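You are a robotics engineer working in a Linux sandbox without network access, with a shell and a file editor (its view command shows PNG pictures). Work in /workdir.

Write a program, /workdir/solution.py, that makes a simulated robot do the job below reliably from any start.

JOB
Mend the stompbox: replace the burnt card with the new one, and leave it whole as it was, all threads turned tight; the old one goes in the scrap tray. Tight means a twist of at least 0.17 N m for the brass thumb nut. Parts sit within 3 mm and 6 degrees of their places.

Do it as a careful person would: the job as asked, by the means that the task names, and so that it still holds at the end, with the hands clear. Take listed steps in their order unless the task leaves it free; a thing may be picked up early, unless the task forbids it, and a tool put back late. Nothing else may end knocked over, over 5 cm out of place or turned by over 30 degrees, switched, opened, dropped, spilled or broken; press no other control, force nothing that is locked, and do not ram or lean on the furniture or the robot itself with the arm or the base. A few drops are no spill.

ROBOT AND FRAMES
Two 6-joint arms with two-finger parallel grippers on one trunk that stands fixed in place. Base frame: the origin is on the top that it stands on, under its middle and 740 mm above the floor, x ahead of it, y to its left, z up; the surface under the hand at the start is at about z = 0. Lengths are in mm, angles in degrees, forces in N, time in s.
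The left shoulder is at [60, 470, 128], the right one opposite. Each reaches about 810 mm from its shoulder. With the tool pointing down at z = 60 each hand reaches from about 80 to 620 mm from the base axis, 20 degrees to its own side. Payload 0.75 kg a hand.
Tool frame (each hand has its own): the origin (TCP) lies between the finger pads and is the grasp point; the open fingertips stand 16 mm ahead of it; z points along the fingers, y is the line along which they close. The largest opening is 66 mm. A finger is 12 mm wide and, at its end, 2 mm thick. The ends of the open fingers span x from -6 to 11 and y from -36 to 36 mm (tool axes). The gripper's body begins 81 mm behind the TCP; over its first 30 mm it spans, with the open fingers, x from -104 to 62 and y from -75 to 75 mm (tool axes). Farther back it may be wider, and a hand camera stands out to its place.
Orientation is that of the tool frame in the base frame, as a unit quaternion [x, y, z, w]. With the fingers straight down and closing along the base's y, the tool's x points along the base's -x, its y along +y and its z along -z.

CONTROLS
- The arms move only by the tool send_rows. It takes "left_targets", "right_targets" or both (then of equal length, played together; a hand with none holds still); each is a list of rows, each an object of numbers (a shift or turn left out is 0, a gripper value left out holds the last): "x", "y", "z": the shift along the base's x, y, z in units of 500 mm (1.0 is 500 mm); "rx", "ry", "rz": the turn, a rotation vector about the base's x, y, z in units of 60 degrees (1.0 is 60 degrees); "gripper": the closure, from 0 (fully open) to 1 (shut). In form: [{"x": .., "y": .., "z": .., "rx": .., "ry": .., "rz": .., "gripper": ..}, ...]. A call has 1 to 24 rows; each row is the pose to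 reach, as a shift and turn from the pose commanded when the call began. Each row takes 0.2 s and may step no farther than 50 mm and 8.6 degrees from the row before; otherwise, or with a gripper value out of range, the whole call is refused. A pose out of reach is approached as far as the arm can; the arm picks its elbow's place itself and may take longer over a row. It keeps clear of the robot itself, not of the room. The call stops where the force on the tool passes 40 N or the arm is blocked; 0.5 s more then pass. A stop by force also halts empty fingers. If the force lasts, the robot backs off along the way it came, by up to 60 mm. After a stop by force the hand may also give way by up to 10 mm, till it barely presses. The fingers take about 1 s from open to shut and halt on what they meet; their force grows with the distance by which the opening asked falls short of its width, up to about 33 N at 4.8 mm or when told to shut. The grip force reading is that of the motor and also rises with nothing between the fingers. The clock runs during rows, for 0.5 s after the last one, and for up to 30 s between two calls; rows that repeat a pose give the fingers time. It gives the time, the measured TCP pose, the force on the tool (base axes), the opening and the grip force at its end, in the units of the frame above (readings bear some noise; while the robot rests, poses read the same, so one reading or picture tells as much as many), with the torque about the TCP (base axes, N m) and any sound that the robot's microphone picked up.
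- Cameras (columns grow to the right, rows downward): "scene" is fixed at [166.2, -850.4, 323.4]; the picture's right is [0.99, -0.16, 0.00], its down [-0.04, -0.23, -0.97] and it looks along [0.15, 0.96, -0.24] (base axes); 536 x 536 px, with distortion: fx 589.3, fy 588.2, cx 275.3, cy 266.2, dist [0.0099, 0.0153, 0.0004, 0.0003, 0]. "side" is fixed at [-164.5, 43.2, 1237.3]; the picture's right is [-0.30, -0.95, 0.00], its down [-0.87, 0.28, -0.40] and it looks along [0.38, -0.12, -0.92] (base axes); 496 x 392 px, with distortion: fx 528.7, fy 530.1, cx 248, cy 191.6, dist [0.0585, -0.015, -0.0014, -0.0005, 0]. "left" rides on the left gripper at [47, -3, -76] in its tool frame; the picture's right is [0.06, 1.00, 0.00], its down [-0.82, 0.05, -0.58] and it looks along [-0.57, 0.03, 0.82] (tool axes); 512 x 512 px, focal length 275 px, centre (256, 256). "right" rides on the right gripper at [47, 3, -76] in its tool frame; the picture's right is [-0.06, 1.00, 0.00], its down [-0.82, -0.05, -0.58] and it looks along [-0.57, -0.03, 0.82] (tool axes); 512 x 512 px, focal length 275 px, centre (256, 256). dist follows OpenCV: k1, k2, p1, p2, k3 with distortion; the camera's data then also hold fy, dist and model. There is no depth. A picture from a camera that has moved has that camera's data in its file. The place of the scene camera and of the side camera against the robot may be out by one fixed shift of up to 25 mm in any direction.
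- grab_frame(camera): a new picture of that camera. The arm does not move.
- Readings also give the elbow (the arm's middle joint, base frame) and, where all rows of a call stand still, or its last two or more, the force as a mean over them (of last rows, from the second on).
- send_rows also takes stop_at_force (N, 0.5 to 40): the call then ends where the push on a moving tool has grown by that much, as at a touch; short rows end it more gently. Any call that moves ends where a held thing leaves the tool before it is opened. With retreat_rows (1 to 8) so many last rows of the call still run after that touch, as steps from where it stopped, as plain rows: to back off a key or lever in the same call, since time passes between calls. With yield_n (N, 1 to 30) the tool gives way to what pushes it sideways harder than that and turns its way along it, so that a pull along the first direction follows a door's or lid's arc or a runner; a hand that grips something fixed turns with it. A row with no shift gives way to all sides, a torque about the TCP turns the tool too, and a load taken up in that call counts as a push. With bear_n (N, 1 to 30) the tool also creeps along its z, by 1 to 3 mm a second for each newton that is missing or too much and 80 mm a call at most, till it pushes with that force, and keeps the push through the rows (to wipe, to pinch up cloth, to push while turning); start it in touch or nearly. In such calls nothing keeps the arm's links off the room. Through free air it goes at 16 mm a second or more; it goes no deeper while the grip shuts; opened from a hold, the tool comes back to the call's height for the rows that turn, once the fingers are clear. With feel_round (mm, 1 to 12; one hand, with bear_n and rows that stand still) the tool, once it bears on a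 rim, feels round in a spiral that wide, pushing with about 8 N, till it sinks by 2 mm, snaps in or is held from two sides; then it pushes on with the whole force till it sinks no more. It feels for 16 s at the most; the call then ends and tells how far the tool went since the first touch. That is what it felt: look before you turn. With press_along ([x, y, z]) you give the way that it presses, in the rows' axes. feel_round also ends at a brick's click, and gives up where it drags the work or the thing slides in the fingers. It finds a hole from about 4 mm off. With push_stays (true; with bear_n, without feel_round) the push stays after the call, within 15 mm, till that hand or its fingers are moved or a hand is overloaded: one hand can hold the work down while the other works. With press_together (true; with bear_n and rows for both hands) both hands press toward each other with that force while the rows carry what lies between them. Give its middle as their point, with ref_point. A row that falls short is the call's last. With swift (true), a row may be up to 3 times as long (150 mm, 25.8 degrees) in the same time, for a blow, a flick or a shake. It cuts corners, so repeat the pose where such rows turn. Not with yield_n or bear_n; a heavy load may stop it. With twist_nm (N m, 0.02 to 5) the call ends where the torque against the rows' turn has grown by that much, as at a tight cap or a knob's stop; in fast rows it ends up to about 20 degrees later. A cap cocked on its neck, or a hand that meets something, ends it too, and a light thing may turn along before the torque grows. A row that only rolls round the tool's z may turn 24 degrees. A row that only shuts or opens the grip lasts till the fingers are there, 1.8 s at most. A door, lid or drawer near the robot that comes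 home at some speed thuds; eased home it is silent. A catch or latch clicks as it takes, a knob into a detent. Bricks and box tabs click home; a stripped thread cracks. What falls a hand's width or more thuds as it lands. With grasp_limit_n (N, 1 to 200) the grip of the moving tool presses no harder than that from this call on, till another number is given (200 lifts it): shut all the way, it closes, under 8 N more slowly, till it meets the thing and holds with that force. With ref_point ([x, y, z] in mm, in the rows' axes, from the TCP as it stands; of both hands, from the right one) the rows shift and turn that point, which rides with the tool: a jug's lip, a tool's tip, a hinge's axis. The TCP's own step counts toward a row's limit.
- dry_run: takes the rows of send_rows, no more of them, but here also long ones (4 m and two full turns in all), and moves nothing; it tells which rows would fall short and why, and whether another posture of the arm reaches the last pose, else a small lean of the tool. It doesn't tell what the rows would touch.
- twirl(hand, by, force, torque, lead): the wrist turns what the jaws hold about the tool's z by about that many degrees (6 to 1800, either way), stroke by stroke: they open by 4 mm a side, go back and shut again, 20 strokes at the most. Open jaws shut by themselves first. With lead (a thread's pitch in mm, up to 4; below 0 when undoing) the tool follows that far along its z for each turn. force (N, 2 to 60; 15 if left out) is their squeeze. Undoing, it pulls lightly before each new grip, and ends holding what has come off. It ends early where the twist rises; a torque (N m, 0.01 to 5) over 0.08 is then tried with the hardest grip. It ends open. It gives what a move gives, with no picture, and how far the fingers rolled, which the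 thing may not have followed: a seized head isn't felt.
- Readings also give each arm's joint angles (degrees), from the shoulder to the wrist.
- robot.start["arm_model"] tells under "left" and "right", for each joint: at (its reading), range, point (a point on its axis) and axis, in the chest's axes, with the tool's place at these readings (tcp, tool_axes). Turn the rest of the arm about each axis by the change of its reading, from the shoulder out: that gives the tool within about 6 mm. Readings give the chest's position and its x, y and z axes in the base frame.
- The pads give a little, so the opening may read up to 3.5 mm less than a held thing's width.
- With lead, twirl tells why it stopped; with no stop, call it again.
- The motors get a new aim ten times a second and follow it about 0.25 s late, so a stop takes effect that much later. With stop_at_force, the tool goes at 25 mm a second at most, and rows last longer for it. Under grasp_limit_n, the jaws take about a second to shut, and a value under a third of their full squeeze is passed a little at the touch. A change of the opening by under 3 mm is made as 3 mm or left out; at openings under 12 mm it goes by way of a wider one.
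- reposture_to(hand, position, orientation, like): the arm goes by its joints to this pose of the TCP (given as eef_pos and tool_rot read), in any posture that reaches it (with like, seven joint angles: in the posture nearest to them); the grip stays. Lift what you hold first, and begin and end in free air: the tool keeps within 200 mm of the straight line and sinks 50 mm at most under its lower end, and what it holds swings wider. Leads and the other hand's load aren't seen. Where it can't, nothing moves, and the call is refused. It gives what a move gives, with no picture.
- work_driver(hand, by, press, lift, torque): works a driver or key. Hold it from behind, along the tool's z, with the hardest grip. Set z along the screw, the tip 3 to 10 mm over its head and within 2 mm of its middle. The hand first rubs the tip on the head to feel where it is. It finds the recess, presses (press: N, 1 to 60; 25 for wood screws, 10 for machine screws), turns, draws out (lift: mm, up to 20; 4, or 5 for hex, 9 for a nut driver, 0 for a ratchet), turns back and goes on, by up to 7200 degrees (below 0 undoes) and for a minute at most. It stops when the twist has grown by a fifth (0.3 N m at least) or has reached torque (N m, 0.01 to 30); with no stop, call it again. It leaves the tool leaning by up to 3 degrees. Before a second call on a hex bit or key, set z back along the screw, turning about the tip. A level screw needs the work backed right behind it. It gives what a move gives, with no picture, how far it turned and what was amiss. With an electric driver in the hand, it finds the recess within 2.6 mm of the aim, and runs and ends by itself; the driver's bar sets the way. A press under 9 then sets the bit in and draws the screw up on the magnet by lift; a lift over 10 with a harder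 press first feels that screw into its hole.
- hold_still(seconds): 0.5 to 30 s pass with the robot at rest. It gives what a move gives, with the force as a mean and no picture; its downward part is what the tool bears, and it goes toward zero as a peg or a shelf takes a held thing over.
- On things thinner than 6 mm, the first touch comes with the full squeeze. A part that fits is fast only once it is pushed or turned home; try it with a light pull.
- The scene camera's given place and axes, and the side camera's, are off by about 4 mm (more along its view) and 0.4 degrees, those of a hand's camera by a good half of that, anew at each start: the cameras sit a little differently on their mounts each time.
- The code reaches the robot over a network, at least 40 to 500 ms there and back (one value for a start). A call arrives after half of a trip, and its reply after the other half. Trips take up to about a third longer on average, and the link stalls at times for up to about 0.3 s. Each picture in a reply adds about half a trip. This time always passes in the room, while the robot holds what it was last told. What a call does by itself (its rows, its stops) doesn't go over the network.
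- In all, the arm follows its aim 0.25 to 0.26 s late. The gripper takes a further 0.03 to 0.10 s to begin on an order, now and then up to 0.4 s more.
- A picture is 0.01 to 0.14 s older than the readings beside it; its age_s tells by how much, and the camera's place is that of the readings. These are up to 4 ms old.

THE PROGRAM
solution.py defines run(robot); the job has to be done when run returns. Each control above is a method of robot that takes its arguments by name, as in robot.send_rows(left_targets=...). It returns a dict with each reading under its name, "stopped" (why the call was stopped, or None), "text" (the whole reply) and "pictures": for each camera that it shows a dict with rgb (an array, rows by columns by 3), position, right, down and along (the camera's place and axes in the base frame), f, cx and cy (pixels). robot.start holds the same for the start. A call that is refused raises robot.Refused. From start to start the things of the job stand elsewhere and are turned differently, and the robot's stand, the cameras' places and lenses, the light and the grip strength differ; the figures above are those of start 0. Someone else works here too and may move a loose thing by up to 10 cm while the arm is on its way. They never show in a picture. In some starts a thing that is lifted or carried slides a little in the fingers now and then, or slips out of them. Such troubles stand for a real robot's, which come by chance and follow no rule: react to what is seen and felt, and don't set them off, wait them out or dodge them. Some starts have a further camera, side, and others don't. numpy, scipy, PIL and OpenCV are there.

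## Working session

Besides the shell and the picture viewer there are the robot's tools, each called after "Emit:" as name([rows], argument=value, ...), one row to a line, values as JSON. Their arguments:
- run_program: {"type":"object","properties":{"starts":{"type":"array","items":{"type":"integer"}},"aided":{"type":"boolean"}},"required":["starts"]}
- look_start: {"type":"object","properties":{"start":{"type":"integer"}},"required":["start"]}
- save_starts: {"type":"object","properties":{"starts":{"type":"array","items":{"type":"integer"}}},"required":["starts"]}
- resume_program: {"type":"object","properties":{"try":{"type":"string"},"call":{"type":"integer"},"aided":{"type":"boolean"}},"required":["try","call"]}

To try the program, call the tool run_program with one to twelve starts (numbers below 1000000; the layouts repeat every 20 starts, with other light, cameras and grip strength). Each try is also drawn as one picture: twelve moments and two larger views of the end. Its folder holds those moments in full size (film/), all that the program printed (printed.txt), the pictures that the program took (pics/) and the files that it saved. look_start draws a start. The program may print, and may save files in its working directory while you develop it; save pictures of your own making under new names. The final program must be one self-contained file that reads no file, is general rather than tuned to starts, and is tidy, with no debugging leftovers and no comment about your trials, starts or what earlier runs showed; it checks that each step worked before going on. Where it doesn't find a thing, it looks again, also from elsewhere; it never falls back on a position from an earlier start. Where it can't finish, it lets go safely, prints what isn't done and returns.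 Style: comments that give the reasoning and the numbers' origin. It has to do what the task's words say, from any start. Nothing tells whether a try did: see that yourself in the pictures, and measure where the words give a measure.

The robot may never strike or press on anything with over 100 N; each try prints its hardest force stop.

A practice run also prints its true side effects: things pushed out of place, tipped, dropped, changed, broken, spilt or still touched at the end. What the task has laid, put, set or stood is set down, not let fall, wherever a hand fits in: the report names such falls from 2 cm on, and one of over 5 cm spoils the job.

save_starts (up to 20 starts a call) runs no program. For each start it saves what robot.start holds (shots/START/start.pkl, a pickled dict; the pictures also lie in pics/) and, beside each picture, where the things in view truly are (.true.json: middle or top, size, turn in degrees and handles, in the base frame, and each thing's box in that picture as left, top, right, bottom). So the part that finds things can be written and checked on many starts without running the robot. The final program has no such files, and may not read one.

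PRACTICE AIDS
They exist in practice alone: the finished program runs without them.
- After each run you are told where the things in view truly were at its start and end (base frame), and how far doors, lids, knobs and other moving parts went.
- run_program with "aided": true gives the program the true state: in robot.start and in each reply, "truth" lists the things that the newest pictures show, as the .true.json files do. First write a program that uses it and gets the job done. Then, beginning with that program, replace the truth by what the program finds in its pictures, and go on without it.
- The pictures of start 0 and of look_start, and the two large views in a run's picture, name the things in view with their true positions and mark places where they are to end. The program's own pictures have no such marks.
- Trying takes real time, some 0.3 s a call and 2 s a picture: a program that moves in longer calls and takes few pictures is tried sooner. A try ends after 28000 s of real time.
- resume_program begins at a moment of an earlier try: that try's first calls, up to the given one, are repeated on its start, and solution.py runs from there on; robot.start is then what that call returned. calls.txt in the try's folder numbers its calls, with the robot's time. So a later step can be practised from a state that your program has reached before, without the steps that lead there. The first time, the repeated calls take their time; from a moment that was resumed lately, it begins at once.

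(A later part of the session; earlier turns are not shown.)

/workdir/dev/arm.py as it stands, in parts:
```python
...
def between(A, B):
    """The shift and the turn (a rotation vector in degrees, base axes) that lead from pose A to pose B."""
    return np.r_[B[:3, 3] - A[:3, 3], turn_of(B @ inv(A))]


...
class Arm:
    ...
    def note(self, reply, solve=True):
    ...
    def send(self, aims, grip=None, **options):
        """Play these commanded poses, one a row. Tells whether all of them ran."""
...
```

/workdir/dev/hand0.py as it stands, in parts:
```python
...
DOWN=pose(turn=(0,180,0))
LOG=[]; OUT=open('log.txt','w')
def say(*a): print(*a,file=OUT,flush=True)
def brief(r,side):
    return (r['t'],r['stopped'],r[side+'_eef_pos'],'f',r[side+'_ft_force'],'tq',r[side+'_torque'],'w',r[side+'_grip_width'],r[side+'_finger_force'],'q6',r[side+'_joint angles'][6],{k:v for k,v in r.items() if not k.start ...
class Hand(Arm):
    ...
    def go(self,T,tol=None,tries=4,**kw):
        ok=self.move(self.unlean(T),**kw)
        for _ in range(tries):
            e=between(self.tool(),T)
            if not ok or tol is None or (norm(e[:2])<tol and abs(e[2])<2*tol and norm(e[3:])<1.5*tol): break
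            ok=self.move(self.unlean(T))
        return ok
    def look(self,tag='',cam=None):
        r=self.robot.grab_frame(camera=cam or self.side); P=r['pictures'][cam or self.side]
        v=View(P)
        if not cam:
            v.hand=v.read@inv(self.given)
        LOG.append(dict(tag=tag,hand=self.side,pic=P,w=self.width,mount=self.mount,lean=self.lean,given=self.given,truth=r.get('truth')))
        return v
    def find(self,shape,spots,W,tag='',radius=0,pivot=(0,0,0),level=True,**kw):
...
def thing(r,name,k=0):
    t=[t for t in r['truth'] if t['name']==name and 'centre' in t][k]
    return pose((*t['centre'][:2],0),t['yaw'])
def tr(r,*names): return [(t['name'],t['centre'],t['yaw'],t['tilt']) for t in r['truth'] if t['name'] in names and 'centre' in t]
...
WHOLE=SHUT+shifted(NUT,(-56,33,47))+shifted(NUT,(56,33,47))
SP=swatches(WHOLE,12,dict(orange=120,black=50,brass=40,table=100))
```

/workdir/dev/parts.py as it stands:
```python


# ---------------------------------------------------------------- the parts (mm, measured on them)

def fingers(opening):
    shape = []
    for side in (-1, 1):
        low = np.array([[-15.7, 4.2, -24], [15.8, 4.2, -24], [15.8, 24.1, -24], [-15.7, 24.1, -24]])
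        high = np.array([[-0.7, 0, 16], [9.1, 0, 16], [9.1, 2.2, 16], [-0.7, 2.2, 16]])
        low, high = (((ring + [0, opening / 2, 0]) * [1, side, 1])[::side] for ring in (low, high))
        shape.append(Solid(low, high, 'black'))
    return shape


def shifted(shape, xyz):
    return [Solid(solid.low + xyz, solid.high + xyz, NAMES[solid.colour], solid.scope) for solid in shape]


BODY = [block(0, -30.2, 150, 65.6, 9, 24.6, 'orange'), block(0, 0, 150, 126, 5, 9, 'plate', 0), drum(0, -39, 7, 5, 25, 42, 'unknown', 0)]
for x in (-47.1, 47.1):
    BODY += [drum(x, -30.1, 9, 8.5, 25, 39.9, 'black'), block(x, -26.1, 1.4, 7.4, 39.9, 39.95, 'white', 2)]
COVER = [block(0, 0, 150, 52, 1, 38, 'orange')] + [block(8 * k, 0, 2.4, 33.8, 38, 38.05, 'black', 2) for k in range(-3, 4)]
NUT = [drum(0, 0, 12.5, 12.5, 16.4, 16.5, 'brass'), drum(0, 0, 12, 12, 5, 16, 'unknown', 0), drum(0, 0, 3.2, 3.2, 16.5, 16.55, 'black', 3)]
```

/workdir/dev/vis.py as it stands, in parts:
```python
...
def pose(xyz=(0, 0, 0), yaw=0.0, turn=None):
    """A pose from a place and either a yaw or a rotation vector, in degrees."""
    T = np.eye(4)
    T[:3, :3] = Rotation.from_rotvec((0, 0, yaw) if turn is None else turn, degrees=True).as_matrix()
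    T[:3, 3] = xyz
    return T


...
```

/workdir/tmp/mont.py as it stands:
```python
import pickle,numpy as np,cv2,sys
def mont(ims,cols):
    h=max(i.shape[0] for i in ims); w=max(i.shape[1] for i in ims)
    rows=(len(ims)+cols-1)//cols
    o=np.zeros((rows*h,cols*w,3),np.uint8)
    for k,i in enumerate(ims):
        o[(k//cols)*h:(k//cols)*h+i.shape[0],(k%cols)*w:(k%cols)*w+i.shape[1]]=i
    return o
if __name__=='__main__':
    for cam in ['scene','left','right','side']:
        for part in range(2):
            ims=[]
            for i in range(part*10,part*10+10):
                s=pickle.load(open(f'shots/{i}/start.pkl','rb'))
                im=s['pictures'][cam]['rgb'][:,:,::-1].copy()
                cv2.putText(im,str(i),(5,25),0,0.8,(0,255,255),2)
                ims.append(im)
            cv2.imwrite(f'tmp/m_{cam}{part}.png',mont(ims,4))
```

```bash
cd /workdir && cat tmp/u.py tmp/vl.py; ls runs/008_start9; cat runs/008_start9/calls.txt | tail -30
```

```text
import sys,pickle
sys.path[:0]=['/workdir/tmp','/workdir/dev']
from vis import *
from mont import mont
np.set_printoptions(suppress=True,linewidth=200,precision=2)
def draw(v,fits,sc=2,crop=None,tag=''):
    im=cv2.resize(v.rgb[:,:,::-1],None,fx=sc,fy=sc,interpolation=cv2.INTER_CUBIC)
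    for F in fits:
        if not hasattr(F,'dbg'): continue
        pts,n,found,trust,miss,good=F.dbg
        at=(v.pixels(apply(F.T,pts))+0.5)*sc-0.5
        for a,g in zip(at,good):
            cv2.circle(im,(int(a[0]*16),int(a[1]*16)),14,(0,255,0) if g else (255,0,255),-1,cv2.LINE_AA,4)
    if crop: im=im[int(crop[1]*sc):int(crop[3]*sc),int(crop[0]*sc):int(crop[2]*sc)].copy()
    cv2.putText(im,tag,(5,18),0,0.55,(0,255,255),2)
    return im
def ortho(v,T,z,x0,x1,y0,y1,res=5,grid=10):
    xs=np.arange(x0*res,x1*res+1)/res; ys=np.arange(y1*res,y0*res-1,-1)/res
    X,Y=np.meshgrid(xs,ys); P=np.dstack([X,Y,np.full_like(X,z)])
    px=v.pixels(apply(T,P)).astype(np.float32)
    im=cv2.remap(v.rgb[:,:,::-1].copy(),px[...,0],px[...,1],cv2.INTER_CUBIC)
    if grid:
        for x in np.arange(np.ceil(x0/grid)*grid,x1+.1,grid):
            for y in np.arange(np.ceil(y0/grid)*grid,y1+.1,grid):
                cv2.drawMarker(im,(int((x-x0)*res),int((y1-y)*res)),(0,255,255) if x==0 or y==0 else (255,255,0),cv2.MARKER_CROSS,5,1)
    return im
def show(ims,cols): cv2.imwrite('/workdir/tmp/v.png',mont(ims,cols))
def plot(series,w=520,h=200,title='',line=True):
    im=np.full((h,w,3),255,np.uint8)
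    xs=np.concatenate([np.asarray(s[0],float) for s in series]); ys=np.concatenate([np.asarray(s[1],float) for s in series])
    x0,x1,y0,y1=xs.min(),xs.max()+1e-9,ys.min(),ys.max()+1e-9
    def m(x,y): return (int(45+(x-x0)/(x1-x0)*(w-55)),int(h-18-(y-y0)/(y1-y0)*(h-30)))
    if y0<0<y1: cv2.line(im,m(x0,0),m(x1,0),(200,200,200))
    if x0<0<x1: cv2.line(im,m(0,y0),m(0,y1),(200,200,200))
    for s,c in zip(series,[(200,0,0),(0,120,255),(0,160,0),(0,0,200),(0,0,0),(200,0,200)]):
        P=[m(x,y) for x,y in zip(*s)]
        for i,p in enumerate(P):
            cv2.circle(im,p,2,c,-1)
            if line and i: cv2.line(im,P[i-1],p,c,1,cv2.LINE_AA)
    for t,p in((f'{y1:.2f}',(0,12)),(f'{y0:.2f}',(0,h-18)),(f'{x0:.2f}',(40,h-3)),(f'{x1:.2f}',(w-50,h-3)),(title,(w//2-40,12))): cv2.putText(im,t,p,0,0.4,(0,0,0),1)
    return im
def jac(am,q,chest):
    T=np.eye(4); ax=[];pt=[]
    for j in range(7):
        a=np.array(am['axis'][j]); p=np.array(am['point'][j])+chest
        if j==2: continue
        ax.append(T[:3,:3]@a); pt.append(apply(T,p))
        T=T@pose(p,turn=a*(q[j]-am['at'][j]))@pose(-p)
    tcp=apply(T,np.array(am['tcp'])+chest)
    return np.array([np.r_[np.cross(a,tcp-p)*np.pi/180,a] for a,p in zip(ax,pt)]).T,tcp
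from scipy.optimize import least_squares
def ba(build,P,free,obs,rounds=3,reaches=(3,2),pivot=(0,0,0),fixpose=False,slack=(8,8,8,4,4,4)):
    """obs: list of dict(v=View,T=pose,others=[], arg=None)"""
    P=dict(P)
    for r in range(rounds):
        H=np.zeros((len(free),len(free))); g=np.zeros(len(free)); rs=[]
        for o in obs:
            v=o['v']; B=(lambda Q: build(Q,o['arg'])) if 'arg' in o else build
            shape=B(P)
            F=v.fit(shape,o['T'],o.get('others',()),reaches=reaches,pivot=pivot,slack=o.get('slack',slack)); o['T']=F.T; o['F']=F
            if not hasattr(F,'dbg'): continue
            pts,n,found,trust,miss,good=F.dbg
            A=np.vstack([s.starts for s in shape]); Bb=np.vstack([s.ends for s in shape]); d=Bb-A
            t=np.clip(((pts[:,None]-A)*d).sum(2)/(d*d).sum(1),0,1)
            k=norm(A+t[...,None]*d-pts[:,None],axis=2).argmin(1); t=t[np.arange(len(k)),k][:,None]
            def res(sh,T):
                A=np.vstack([s.starts for s in sh]); Bb=np.vstack([s.ends for s in sh])
                return ((found-v.pixels(apply(T,A[k]*(1-t)+Bb[k]*t)))*n).sum(1)
            r0=res(shape,F.T); rs.append(r0[good])
            Jp=np.array([(r0-res(B({**P,f:P[f]+0.01}),F.T))/0.01 for f in free]).T
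            Jt=np.array([(r0-res(shape,F.T@pose(e[:3],turn=e[3:])))/0.01 for e in np.eye(6)*0.01]).T
            w=trust/(1+(r0/max(0.5,reaches[-1]/2.5))**2)**2
            Htt=Jt.T@(Jt*w[:,None])+np.diag(2.25/np.array(o.get('slack',slack),float)**2); Htp=Jt.T@(Jp*w[:,None]); K=np.linalg.solve(Htt,Htp)
            H+=Jp.T@(Jp*w[:,None])-Htp.T@K; g+=Jp.T@(w*r0)-K.T@(Jt.T@(w*r0))
        H+=np.eye(len(free))*0.5
        dx=np.linalg.solve(H,g)
        for f,x in zip(free,dx): P[f]+=x
    sd=np.sqrt(np.diag(np.linalg.inv(H)))
    print('rms %.3f'%np.concatenate(rs).std(),'share %.2f'%np.mean([o['F'].share for o in obs]),' '.join(f'{f}={P[f]:.2f}({s:.2f})' for f,s in zip(free,sd)))
    return P
def multi(v,shape,T,pivot,others=(),d=7,**kw):
    Fs=[v.fit(shape,T@pose((dx,dy,0)),others,reaches=(12,8,4,2),pivot=pivot,**kw) for dx,dy in ((0,0),(d,0),(-d,0),(0,d),(0,-d))]
    return max(Fs,key=lambda F:F.share)
def truth(e,name):
    t=[t for t in e['truth'] if t['name']==name and 'centre' in t][0]
    return pose((*t['centre'][:2],0),t['yaw'])
def mount(h):
    s=1 if h=='left' else -1
    M=pose((47,-3*s,-76)); A=np.array([[0.058*s,0.998,0],[-0.8175,0.048*s,-0.5745],[-0.5737,0.033*s,0.8184]]).T
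    u,_,vt=np.linalg.svd(A); M[:3,:3]=u@vt; return M
import pickle,sys,cv2,numpy as np
sys.path.insert(0,'/workdir/tmp')
from mont import mont
log=pickle.load(open(sys.argv[1],'rb'))
idx=eval(sys.argv[2]); cols=int(sys.argv[3]); sc=float(sys.argv[4]) if len(sys.argv)>4 else 1
ims=[]
for i in idx:
    im=log[i]['pic']['rgb'][:,:,::-1].copy()
    if len(sys.argv)>5:
        x0,y0,x1,y1=eval(sys.argv[5]); im=im[y0:y1,x0:x1]
    im=cv2.resize(im,None,fx=sc,fy=sc,interpolation=cv2.INTER_CUBIC if sc>=1 else cv2.INTER_AREA)
    cv2.putText(im,f"{i} {log[i]['tag']}",(5,18),0,0.55,(0,255,255),2)
    ims.append(im)
cv2.imwrite('/workdir/tmp/v.png',mont(ims,cols))
calls.txt
film
film.png
log.pkl
log.txt
pics
printed.txt
solution.py
state.pkl
1 2.9 s send_rows
2 5.3 s send_rows
3 5.4 s grab_frame
4 7.2 s send_rows
5 7.3 s grab_frame
6 8.9 s send_rows
7 10.3 s send_rows
8 11.7 s send_rows
9 13.1 s send_rows
10 14.5 s send_rows
11 14.6 s grab_frame
12 16.3 s send_rows
13 17.8 s send_rows
14 19.2 s send_rows
15 20.7 s send_rows
16 22.1 s send_rows
17 22.2 s grab_frame
18 82.9 s twirl
19 83.0 s grab_frame
20 85.2 s twirl
21 85.3 s grab_frame
22 87.5 s twirl
23 87.5 s grab_frame
24 89.7 s twirl
25 89.8 s grab_frame
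```

```bash
cd /workdir && cat runs/008_start9/log.txt | cut -c1-900; cat runs/008_start9/printed.txt | tail -20 | cut -c1-600; python3 tmp/vl.py runs/008_start9/log.pkl "[1,2,3,4]" 2 1.0
```

```text
left mount [ 47.19   1.09 -75.35] 0.6774193548387096
right mount [ 45.03   4.14 -75.61] 0.6888111888111889
box share 0.75 597 W [232.23  26.21   2.21] -124.07 tilt 0.0 lean [ 3.33 -3.02  0.  ] tool in part [ -7.21  20.77 124.92]
box share 0.73 473 W [234.82  24.07   2.81] -123.61 tilt 0.0 lean [ 3.8  -2.82 -0.02] tool in part [-55.61  32.9   97.  ]
over nut share 0.69 433 W [235.1   23.78   2.71] -123.49 tilt 0.0 lean [ 3.81 -2.88 -0.02] tool in part [-55.39  33.43  85.53]
at nut share 0.64 385 W [235.41  23.68   3.12] -123.36 tilt 0.0 lean [ 3.69 -2.94 -0.01] tool in part [-55.53  31.8   66.47]
(82.9, 'the grip shut on nothing', [303.2, 53.1, 66.3], 'f', [2.6, 3.1, 4.9], 'tq', [0.04, -0.08, 0.03], 'w', 42.5, 19.5, 'q6', 156.1, {'fingers rolled': -64.0, 'strokes': 2})
[('stompbox', [239.0, 28.0, 29.0], -126.0, 0), ('brass thumb nut', [299.0, 54.0, 56.0], -64.0, 0), ('brass thumb nut', [233.0, -37.0, 55.0], -126.0, 0)]
e: [0.6, -0.5, 0.0]
right_mean force: [-0.14, -0.32, 0.15]
right_torque: [0.0, -0.04, 0.0]
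right_grip_width: 66.1
right_finger_force: 0.1
right_joint angles: [36.2, -23.7, 0.0, 117.9, 0.1, 85.3, 36.2]
right_elbow: [7.0, -509.0, 426.9]
chest position: [0.1, -0.0, 128.0]
chest axes: [[1.0, 0.0, 0.0], [0.0, 1.0, 0.0], [0.0, 0.0, 1.0]]
fingers rolled: -64.0
strokes: 2
stopped: the grip shut on nothing
[('stompbox', [239.0, 28.0, 29.0], -126.0, 0), ('brass thumb nut', [299.0, 54.0, 56.0], -64.0, 0), ('brass thumb nut', [233.0, -37.0, 55.0], -126.0, 0)]
(85.2, 'the jaws are shut, and hold nothing', [303.1, 53.1, 66.3], 'f', [1.0, 3.3, 3.1], 'tq', [-0.05, -0.22, 0.13], 'w', 42.1, 33.0, 'q6', 156.2, {'fingers rolled': 0.0, 'strokes': 0})
[('stompbox', [239.0, 28.0, 29.0], -126.0, 0), ('brass thumb nut', [299.0, 54.0, 56.0], -64.0, 0), ('brass thumb nut', [233.0, -37.0, 55.0], -126.0, 0)]
[('stompbox', [239.0, 28.0, 29.0], -126.0, 0), ('brass thumb nut', [299.0, 54.0, 56.0], -64.0, 0), ('brass thumb nut', [233.0, -37.0, 55.0], -126.0, 0)]
(87.5, 'the jaws are shut, and hold nothing', [303.1, 53.1, 66.3], 'f', [0.9, 3.3, 3.3], 'tq', [-0.08, -0.26, 0.09], 'w', 42.1, 33.0, 'q6', 156.2, {'fingers rolled': 0.0, 'strokes': 0})
[('stompbox', [239.0, 28.0, 29.0], -126.0, 0), ('brass thumb nut', [299.0, 54.0, 56.0], -64.0, 0), ('brass thumb nut', [233.0, -37.0, 55.0], -126.0, 0)]
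[('stompbox', [239.0, 28.0, 29.0], -126.0, 0), ('brass thumb nut', [299.0, 54.0, 56.0], -64.0, 0), ('brass thumb nut', [233.0, -37.0, 55.0], -126.0, 0)]
(89.7, 'the jaws are shut, and hold nothing', [303.1, 53.1, 66.3], 'f', [1.4, 4.6, 4.1], 'tq', [-0.06, -0.21, 0.1], 'w', 42.1, 32.9, 'q6', 156.2, {'fingers rolled': 0.0, 'strokes': 0})
[('stompbox', [239.0, 28.0, 29.0], -126.0, 0), ('brass thumb nut', [299.0, 54.0, 56.0], -64.0, 0), ('brass thumb nut', [233.0, -37.0, 55.0], -126.0, 0)]
[('stompbox', [239.0, 28.0, 29.0], -126.0, 0), ('brass thumb nut', [299.0, 54.0, 56.0], -64.0, 0), ('brass thumb nut', [233.0, -37.0, 55.0], -126.0, 0)]
```

View /workdir/tmp/v.png

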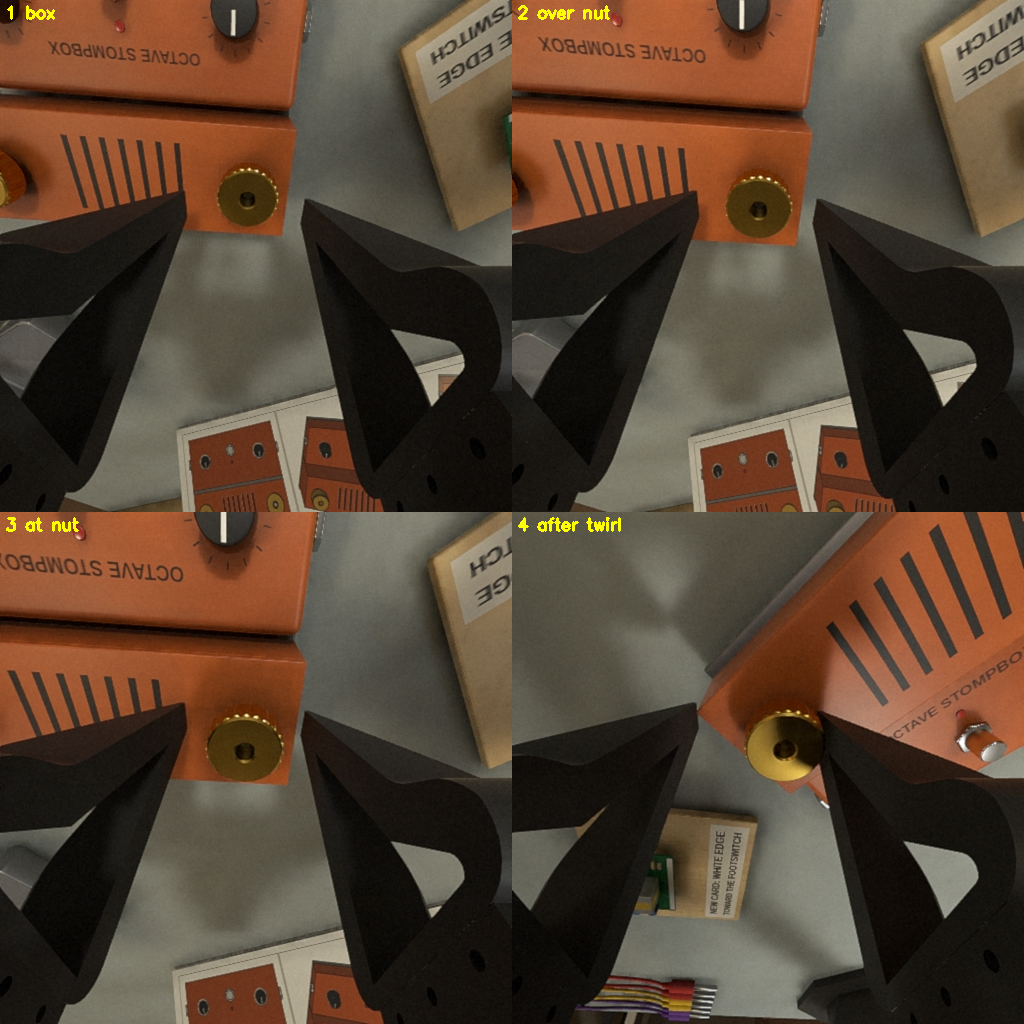

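View /workdir/runs/008_start9/film.png

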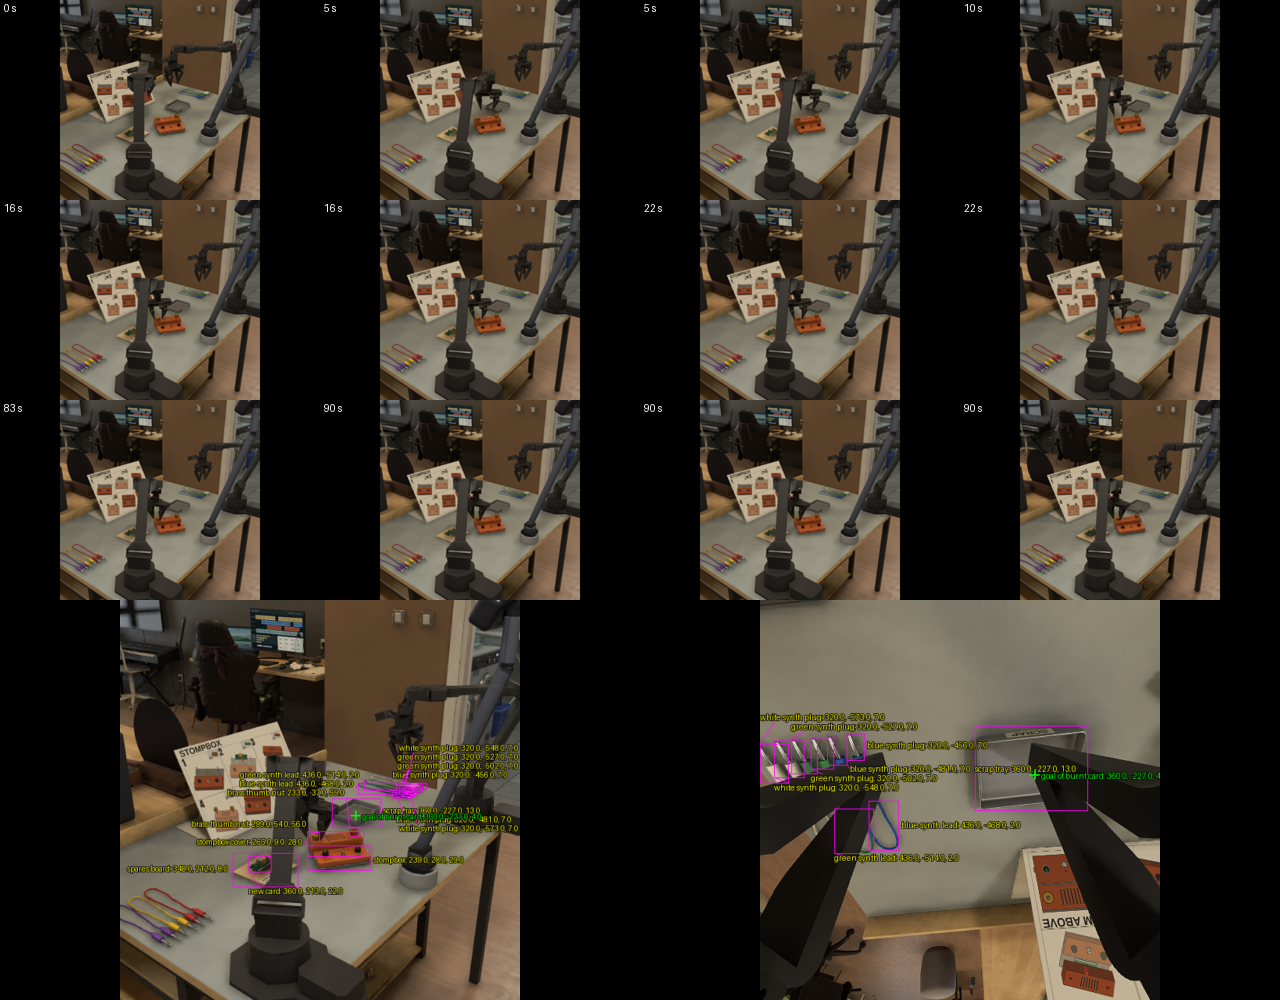

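```bash
cd /workdir && cat > dev/rec.py <<'EOF'

import pickle, os, time
np.set_printoptions(suppress=True,linewidth=200,precision=2)
class Rec:
    """Dev only: logs all calls, and can replay the first calls of an earlier try."""
    def __init__(self,robot,replay=None,upto=0):
        self.robot=robot; self.Refused=robot.Refused
        self.calls=[('start',{},robot.start)]
        if replay: self.calls=pickle.load(open('/workdir/runs/%s/calls.pkl'%replay,'rb'))[:upto+1]
        self.start=self.calls[0][2]; self.k=1
    def __getattr__(self,name):
        def call(**kw):
            if self.k<len(self.calls):
                n,a,r=self.calls[self.k]; self.k+=1
                assert n==name,(self.k-1,n,name)
                return r
            r=getattr(self.robot,name)(**kw)
            self.calls.append((name,kw,r)); self.k+=1
            return r
        return call
    def save(self): pickle.dump(self.calls,open('calls.pkl','wb'))
EOF
cat > dev/e6.py <<'EOF'
def run(robot):
  robot=Rec(robot)
  try:
    L=Hand(robot,'left'); R=Hand(robot,'right')
    W=thing(robot.start,'stompbox')
    R.go(pose((250,-330,200))@DOWN)
    def at(x,y,z,a=90): return W@pose((x,y,z),a)@DOWN
    L.go(at(0,20,130)); W=L.find(WHOLE,SP,W,'box',24,(0,20,40))
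    L.go(at(-56,33,100),grip=36); W=L.find(WHOLE,SP,W,'box',12,(0,20,40))
    L.go(at(-56,33,86),tol=0.6); W=L.find(WHOLE,SP,W,'over nut',0,(0,20,40))
    L.go(at(-56,33,71.5),tol=0.6,step=10); W=L.find(WHOLE,SP,W,'at nut',0,(0,20,40))
    say('call',robot.k-1,brief(L.reply,'left'))
    for k in range(8):
        r=robot.twirl(hand='left',by=-360,lead=-1.5,force=25); L.note(r); say('call',robot.k-1,brief(r,'left'))
        v=L.look('after twirl'); say(tr(LOG[-1],'brass thumb nut','stompbox'))
        if r['stopped']: break
  finally:
    pickle.dump(LOG,open('log.pkl','wb')); robot.save()
EOF
cat dev/vis.py dev/arm.py dev/parts.py dev/hand0.py dev/rec.py dev/e6.py > solution.py
```

```text
(no output)
```

Emit:
run_program(starts=[9], aided=true)

```text
start 9: the program ran to its end; ended at 113 s after 15 calls; force stops 0; side effects: pd nut0 is still touched; picture: runs/009_start9/film.png
truly, at the start (base frame, mm): stompbox middle [239.0, 29.0, 29.0], turned -125.0 degrees; stompbox cover middle [266.0, 10.0, 28.0], turned -125.0 degrees; new card middle [360.0, 213.0, 22.0], turned -87.0 degrees; brass thumb nut middle [299.0, 55.0, 55.0], turned -125.0 degrees; brass thumb nut middle [234.0, -36.0, 55.0], turned -125.0 degrees; scrap tray top [360.0, -227.0, 4.0], turned -89.0 degrees; spares board middle [348.0, 212.0, 8.0], turned -87.0 degrees; scrap tray middle [360.0, -227.0, 13.0], turned -89.0 degrees; stompbox leaflet middle [649.0, -9.0, 133.0], turned -93.0 degrees; red synth plug middle [320.0, 455.0, 7.0], turned -90.0 degrees; blue synth plug middle [320.0, -456.0, 7.0], turned -90.0 degrees; red synth plug middle [320.0, 480.0, 7.0], turned -90.0 degrees; blue synth plug middle [320.0, -481.0, 7.0], turned -90.0 degrees;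 red synth lead middle [436.0, 468.0, 2.0]; blue synth lead middle [436.0, -468.0, 2.0]; yellow synth plug middle [320.0, 502.0, 7.0], turned -90.0 degrees
truly, at the end (base frame, mm): stompbox middle [241.0, 28.0, 29.0], turned -128.0 degrees; stompbox cover middle [267.0, 7.0, 28.0], turned -129.0 degrees; new card middle [360.0, 213.0, 22.0], turned -87.0 degrees; brass thumb nut middle [302.0, 51.0, 56.0], turned -51.0 degrees; brass thumb nut middle [232.0, -37.0, 55.0], turned -128.0 degrees; scrap tray top [360.0, -227.0, 4.0], turned -89.0 degrees; spares board middle [348.0, 212.0, 8.0], turned -87.0 degrees; scrap tray middle [360.0, -227.0, 13.0], turned -89.0 degrees; blue synth plug middle [320.0, -456.0, 7.0], turned -90.0 degrees; blue synth plug middle [320.0, -481.0, 7.0], turned -90.0 degrees; green synth plug middle [320.0, -502.0, 7.0], turned -90.0 degrees; green synth plug middle [320.0, -527.0, 7.0], turned -90.0 degrees; white synth plug middle [320.0, -548.0, 7.0], turned -90.0 degrees; blue synth lead middle [436.0, -468.0, 2.0]; white synth plug middle [320.0, -573.0, 7.0], turned -90.0 degrees; green synth lead middle [436.0, -514.0, 2.0]
```

```bash
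cd /workdir && cat runs/009_start9/log.txt | cut -c1-900; cat runs/009_start9/calls.txt;  python3 tmp/vl.py runs/009_start9/log.pkl "[3,4]" 2 1.0
```

```text
left mount [ 47.19   1.09 -75.35] 0.6774193548387096
right mount [ 45.03   4.14 -75.61] 0.6888111888111889
box share 0.75 597 W [232.23  26.21   2.21] -124.07 tilt 0.0 lean [ 3.33 -3.02  0.  ] tool in part [ -7.21  20.77 124.92]
box share 0.76 507 W [234.74  24.13   2.74] -123.66 tilt 0.0 lean [ 3.82 -2.78 -0.02] tool in part [-54.93  33.51  98.88]
over nut share 0.70 459 W [234.96  23.76   3.22] -123.44 tilt 0.0 lean [ 3.85 -2.72 -0.02] tool in part [-55.97  33.61  85.22]
at nut share 0.68 428 W [235.27  23.64   3.18] -123.41 tilt 0.0 lean [ 3.78 -2.84 -0.02] tool in part [-56.18  33.1   71.48]
call 11 (13.5, None, [293.5, 52.5, 74.9], 'f', [2.3, -4.5, 0.4], 'tq', [0.11, 0.02, -0.02], 'w', 36.0, 0.1, 'q6', 23.9, {})
call 12 (86.5, None, [290.0, 46.2, 68.0], 'f', [-0.1, -5.6, 5.1], 'tq', [0.13, -0.03, 0.03], 'w', 65.9, 0.2, 'q6', 151.9, {'fingers rolled': -87.0, 'strokes': 4})
[('stompbox', [240.0, 29.0, 29.0], -126.0, 0), ('brass thumb nut', [300.0, 55.0, 56.0], -36.0, 0), ('brass thumb nut', [234.0, -36.0, 55.0], -126.0, 0)]
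call 14 (112.8, 'the grip shut on nothing', [299.7, 54.7, 66.9], 'f', [0.4, -1.2, 1.3], 'tq', [0.26, 0.05, 0.22], 'w', 34.0, 19.8, 'q6', 175.7, {'fingers rolled': -1.0, 'strokes': 1})
[('stompbox', [241.0, 28.0, 29.0], -128.0, 0), ('brass thumb nut', [302.0, 51.0, 56.0], -51.0, 0), ('brass thumb nut', [232.0, -37.0, 55.0], -128.0, 0)]
1 2.9 s send_rows
2 5.3 s send_rows
3 5.4 s grab_frame
4 7.2 s send_rows
5 7.3 s grab_frame
6 8.9 s send_rows
7 10.3 s send_rows
8 10.4 s grab_frame
9 12.1 s send_rows
10 13.5 s send_rows
11 13.6 s grab_frame
12 86.5 s twirl
13 86.7 s grab_frame
14 112.8 s twirl
15 113.0 s grab_frame
```

View /workdir/tmp/v.png

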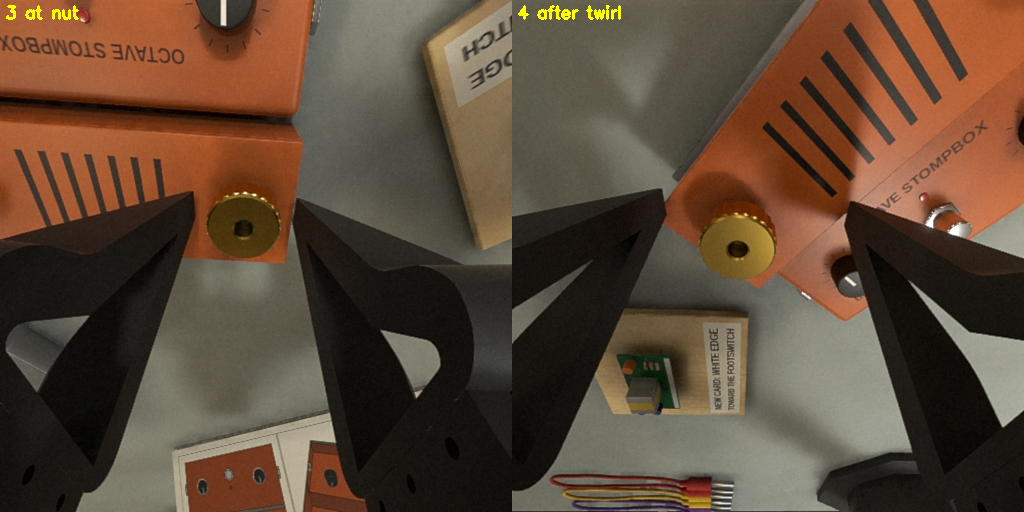

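```bash
cd /workdir && python3 - <<'EOF'
import pickle
c=pickle.load(open('runs/009_start9/calls.pkl','rb'))
print(c[0][2]['arm_model']['left'])
print(c[0][2].keys())
print(c[11][2]['text'])
print([t for t in c[11][2]['truth'] if 'nut' in t['name'] or 'stomp' in t['name']])
EOF
cat > dev/e7.py <<'EOF'
def roll(H,by,rise=0,rate=20,grip=None,hold=1,**kw):
    n=int(np.ceil(abs(by)/rate))
    aims=[pose((0,0,rise*k/n))@H.aim@pose(yaw=by*k/n) for k in range(1,n+1)]
    return H.send(aims+[aims[-1]]*hold,grip,**kw)
def grip(H,w,**kw):
    return H.send([H.aim],w,**kw)
def rep(H,tag):
    r=H.reply; s=H.side
    say(H.robot.k-1,tag,r['t'],r['stopped'],H.read[:3,3],'f',r[s+'_ft_force'],'tqz %.2f'%(np.array(r[s+'_torque'])@H.read[:3,2]),'w',H.width,r[s+'_finger_force'],'q6 %.1f'%H.joints[5],'lag',between(H.read,H.aim),{k:v for k,v in r.items() if not k.startswith(('left_','right_','chest','left joints','right joints')) and k not in('t','text','stopped','truth','pictures')},[(t['centre'],t['yaw']) for t in r.get('truth',[]) if t['name'] in ('stompbox','brass thumb nut') and 'centre' in t])
def run(robot):
  robot=Rec(robot,'009_start9',11)
  try:
    L=Hand(robot,'left'); R=Hand(robot,'right')
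    W=thing(robot.start,'stompbox')
    R.go(pose((250,-330,200))@DOWN)
    def at(x,y,z,a=90): return W@pose((x,y,z),a)@DOWN
    L.go(at(0,20,130)); W=L.find(WHOLE,SP,W,'box',24,(0,20,40))
    L.go(at(-56,33,100),grip=36); W=L.find(WHOLE,SP,W,'box',12,(0,20,40))
    L.go(at(-56,33,86),tol=0.6); W=L.find(WHOLE,SP,W,'over nut',0,(0,20,40))
    L.go(at(-56,33,71.5),tol=0.6,step=10); W=L.find(WHOLE,SP,W,'at nut',0,(0,20,40))
    rep(L,'at')
    roll(L,90); rep(L,'preroll'); L.look('preroll')
    grip(L,0); rep(L,'grip'); L.look('grip')
    for k in range(6):
        roll(L,-5); rep(L,'turn5')
    roll(L,-150); rep(L,'turn'); L.look('turned')
    for k in range(8):
        grip(L,34); rep(L,'open')
        roll(L,180); rep(L,'back')
        grip(L,0); rep(L,'grip'); 
        roll(L,-180); rep(L,'turn'); L.look('turned')
  finally:
    pickle.dump(LOG,open('log.pkl','wb')); robot.save()
EOF
cat dev/vis.py dev/arm.py dev/parts.py dev/hand0.py dev/rec.py dev/e7.py > solution.py
```

```text
{'at': [51.85, 16.08, 0.0, 70.61, 0.1, 94.62, 51.47], 'range': [[-175.0, 175.0], [-104.0, 70.0], [0.0, 0.0], [2.0, 178.0], [-175.0, 175.0], [-105.0, 126.0], [-175.0, 175.0]], 'point': [[60.0, 470.0, -48.0], [60.0, 470.0, 0.0], [60.0, 470.0, 0.0], [146.7, 359.6, 271.8], [270.0, 202.6, 283.3], [331.7, 124.1, 289.1], [330.1, 125.9, 184.4]], 'axis': [[0.0, 0.0, -1.0], [0.7864, 0.6177, 0.0], [0.0, 0.0, 0.0], [0.7864, 0.6177, 0.0], [-0.6167, 0.7851, -0.0576], [0.7865, 0.6176, -0.0018], [0.0157, -0.017, 0.9997]], 'slides': [False, False, False, False, False, False, False], 'tcp': [328.6, 127.5, 89.4], 'tool_axes': [[-0.9999, 0.0058, 0.015], [0.0061, 0.9998, 0.0169], [-0.0149, 0.017, -0.9997]]}
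dict_keys(['stopped', 'text', 't', 'left_eef_pos', 'left_tool_rot', 'left_ft_force', 'left_torque', 'left_grip_width', 'left_finger_force', 'left_joint angles', 'left_elbow', 'right_eef_pos', 'right_tool_rot', 'right_ft_force', 'right_torque', 'right_grip_width', 'right_finger_force', 'right_joint angles', 'right_elbow', 'chest position', 'chest axes', 'truth', 'pictures', 'arm_model'])
taken
[{'name': 'stompbox', 'centre': [239.0, 29.0, 29.0], 'size': [156.0, 126.0, 57.0], 'yaw': -125.0, 'tilt': 0, 'foot_top_z': [0.0, 57.0]}, {'name': 'stompbox cover', 'centre': [266.0, 10.0, 28.0], 'size': [150.0, 52.0, 38.0], 'yaw': -125.0, 'tilt': 0, 'foot_top_z': [9.0, 47.0]}, {'name': 'brass thumb nut', 'centre': [299.0, 55.0, 55.0], 'size': [25.0, 25.0, 17.0], 'yaw': -125.0, 'tilt': 0, 'foot_top_z': [47.0, 64.0]}, {'name': 'brass thumb nut', 'centre': [234.0, -36.0, 55.0], 'size': [25.0, 25.0, 17.0], 'yaw': -125.0, 'tilt': 0, 'foot_top_z': [47.0, 64.0]}]
```

Emit:
resume_program(try="009_start9", call=11, aided=true)

```text
start 9: the program ran to its end; ended at 86 s after 52 calls; force stops 0; side effects: pd nut0 is still touched; picture: runs/010_start9/film.png
truly, at the start (base frame, mm): stompbox middle [239.0, 29.0, 29.0], turned -125.0 degrees; stompbox cover middle [266.0, 10.0, 28.0], turned -125.0 degrees; new card middle [360.0, 213.0, 22.0], turned -87.0 degrees; brass thumb nut middle [299.0, 55.0, 55.0], turned -125.0 degrees; brass thumb nut middle [234.0, -36.0, 55.0], turned -125.0 degrees; scrap tray top [360.0, -227.0, 4.0], turned -89.0 degrees; spares board middle [348.0, 212.0, 8.0], turned -87.0 degrees; scrap tray middle [360.0, -227.0, 13.0], turned -89.0 degrees; stompbox leaflet middle [649.0, -9.0, 133.0], turned -93.0 degrees;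 red synth plug middle [320.0, 455.0, 7.0], turned -90.0 degrees; blue synth plug middle [320.0, -456.0, 7.0], turned -90.0 degrees; red synth plug middle [320.0, 480.0, 7.0], turned -90.0 degrees; blue synth plug middle [320.0, -481.0, 7.0], turned -90.0 degrees; red synth lead middle [436.0, 468.0, 2.0]; blue synth lead middle [436.0, -468.0, 2.0]; yellow synth plug middle [320.0, 502.0, 7.0], turned -90.0 degrees
truly, at the end (base frame, mm): stompbox middle [240.0, 32.0, 29.0], turned -124.0 degrees; stompbox cover middle [268.0, 13.0, 28.0], turned -124.0 degrees; new card middle [360.0, 213.0, 22.0], turned -87.0 degrees; brass thumb nut middle [299.0, 59.0, 60.0], turned -78.0 degrees; brass thumb nut middle [236.0, -33.0, 55.0], turned -124.0 degrees; scrap tray top [360.0, -227.0, 4.0], turned -89.0 degrees; spares board middle [348.0, 212.0, 8.0], turned -87.0 degrees; scrap tray middle [360.0, -227.0, 13.0], turned -89.0 degrees; blue synth plug middle [320.0, -456.0, 7.0], turned -90.0 degrees; blue synth plug middle [320.0, -481.0, 7.0], turned -90.0 degrees; green synth plug middle [320.0, -502.0, 7.0], turned -90.0 degrees; green synth plug middle [320.0, -527.0, 7.0], turned -90.0 degrees; white synth plug middle [320.0, -548.0, 7.0], turned -90.0 degrees; blue synth lead middle [436.0, -468.0, 2.0]; white synth plug middle [320.0, -573.0, 7.0], turned -90.0 degrees; green synth lead middle [436.0, -514.0, 2.0]
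```

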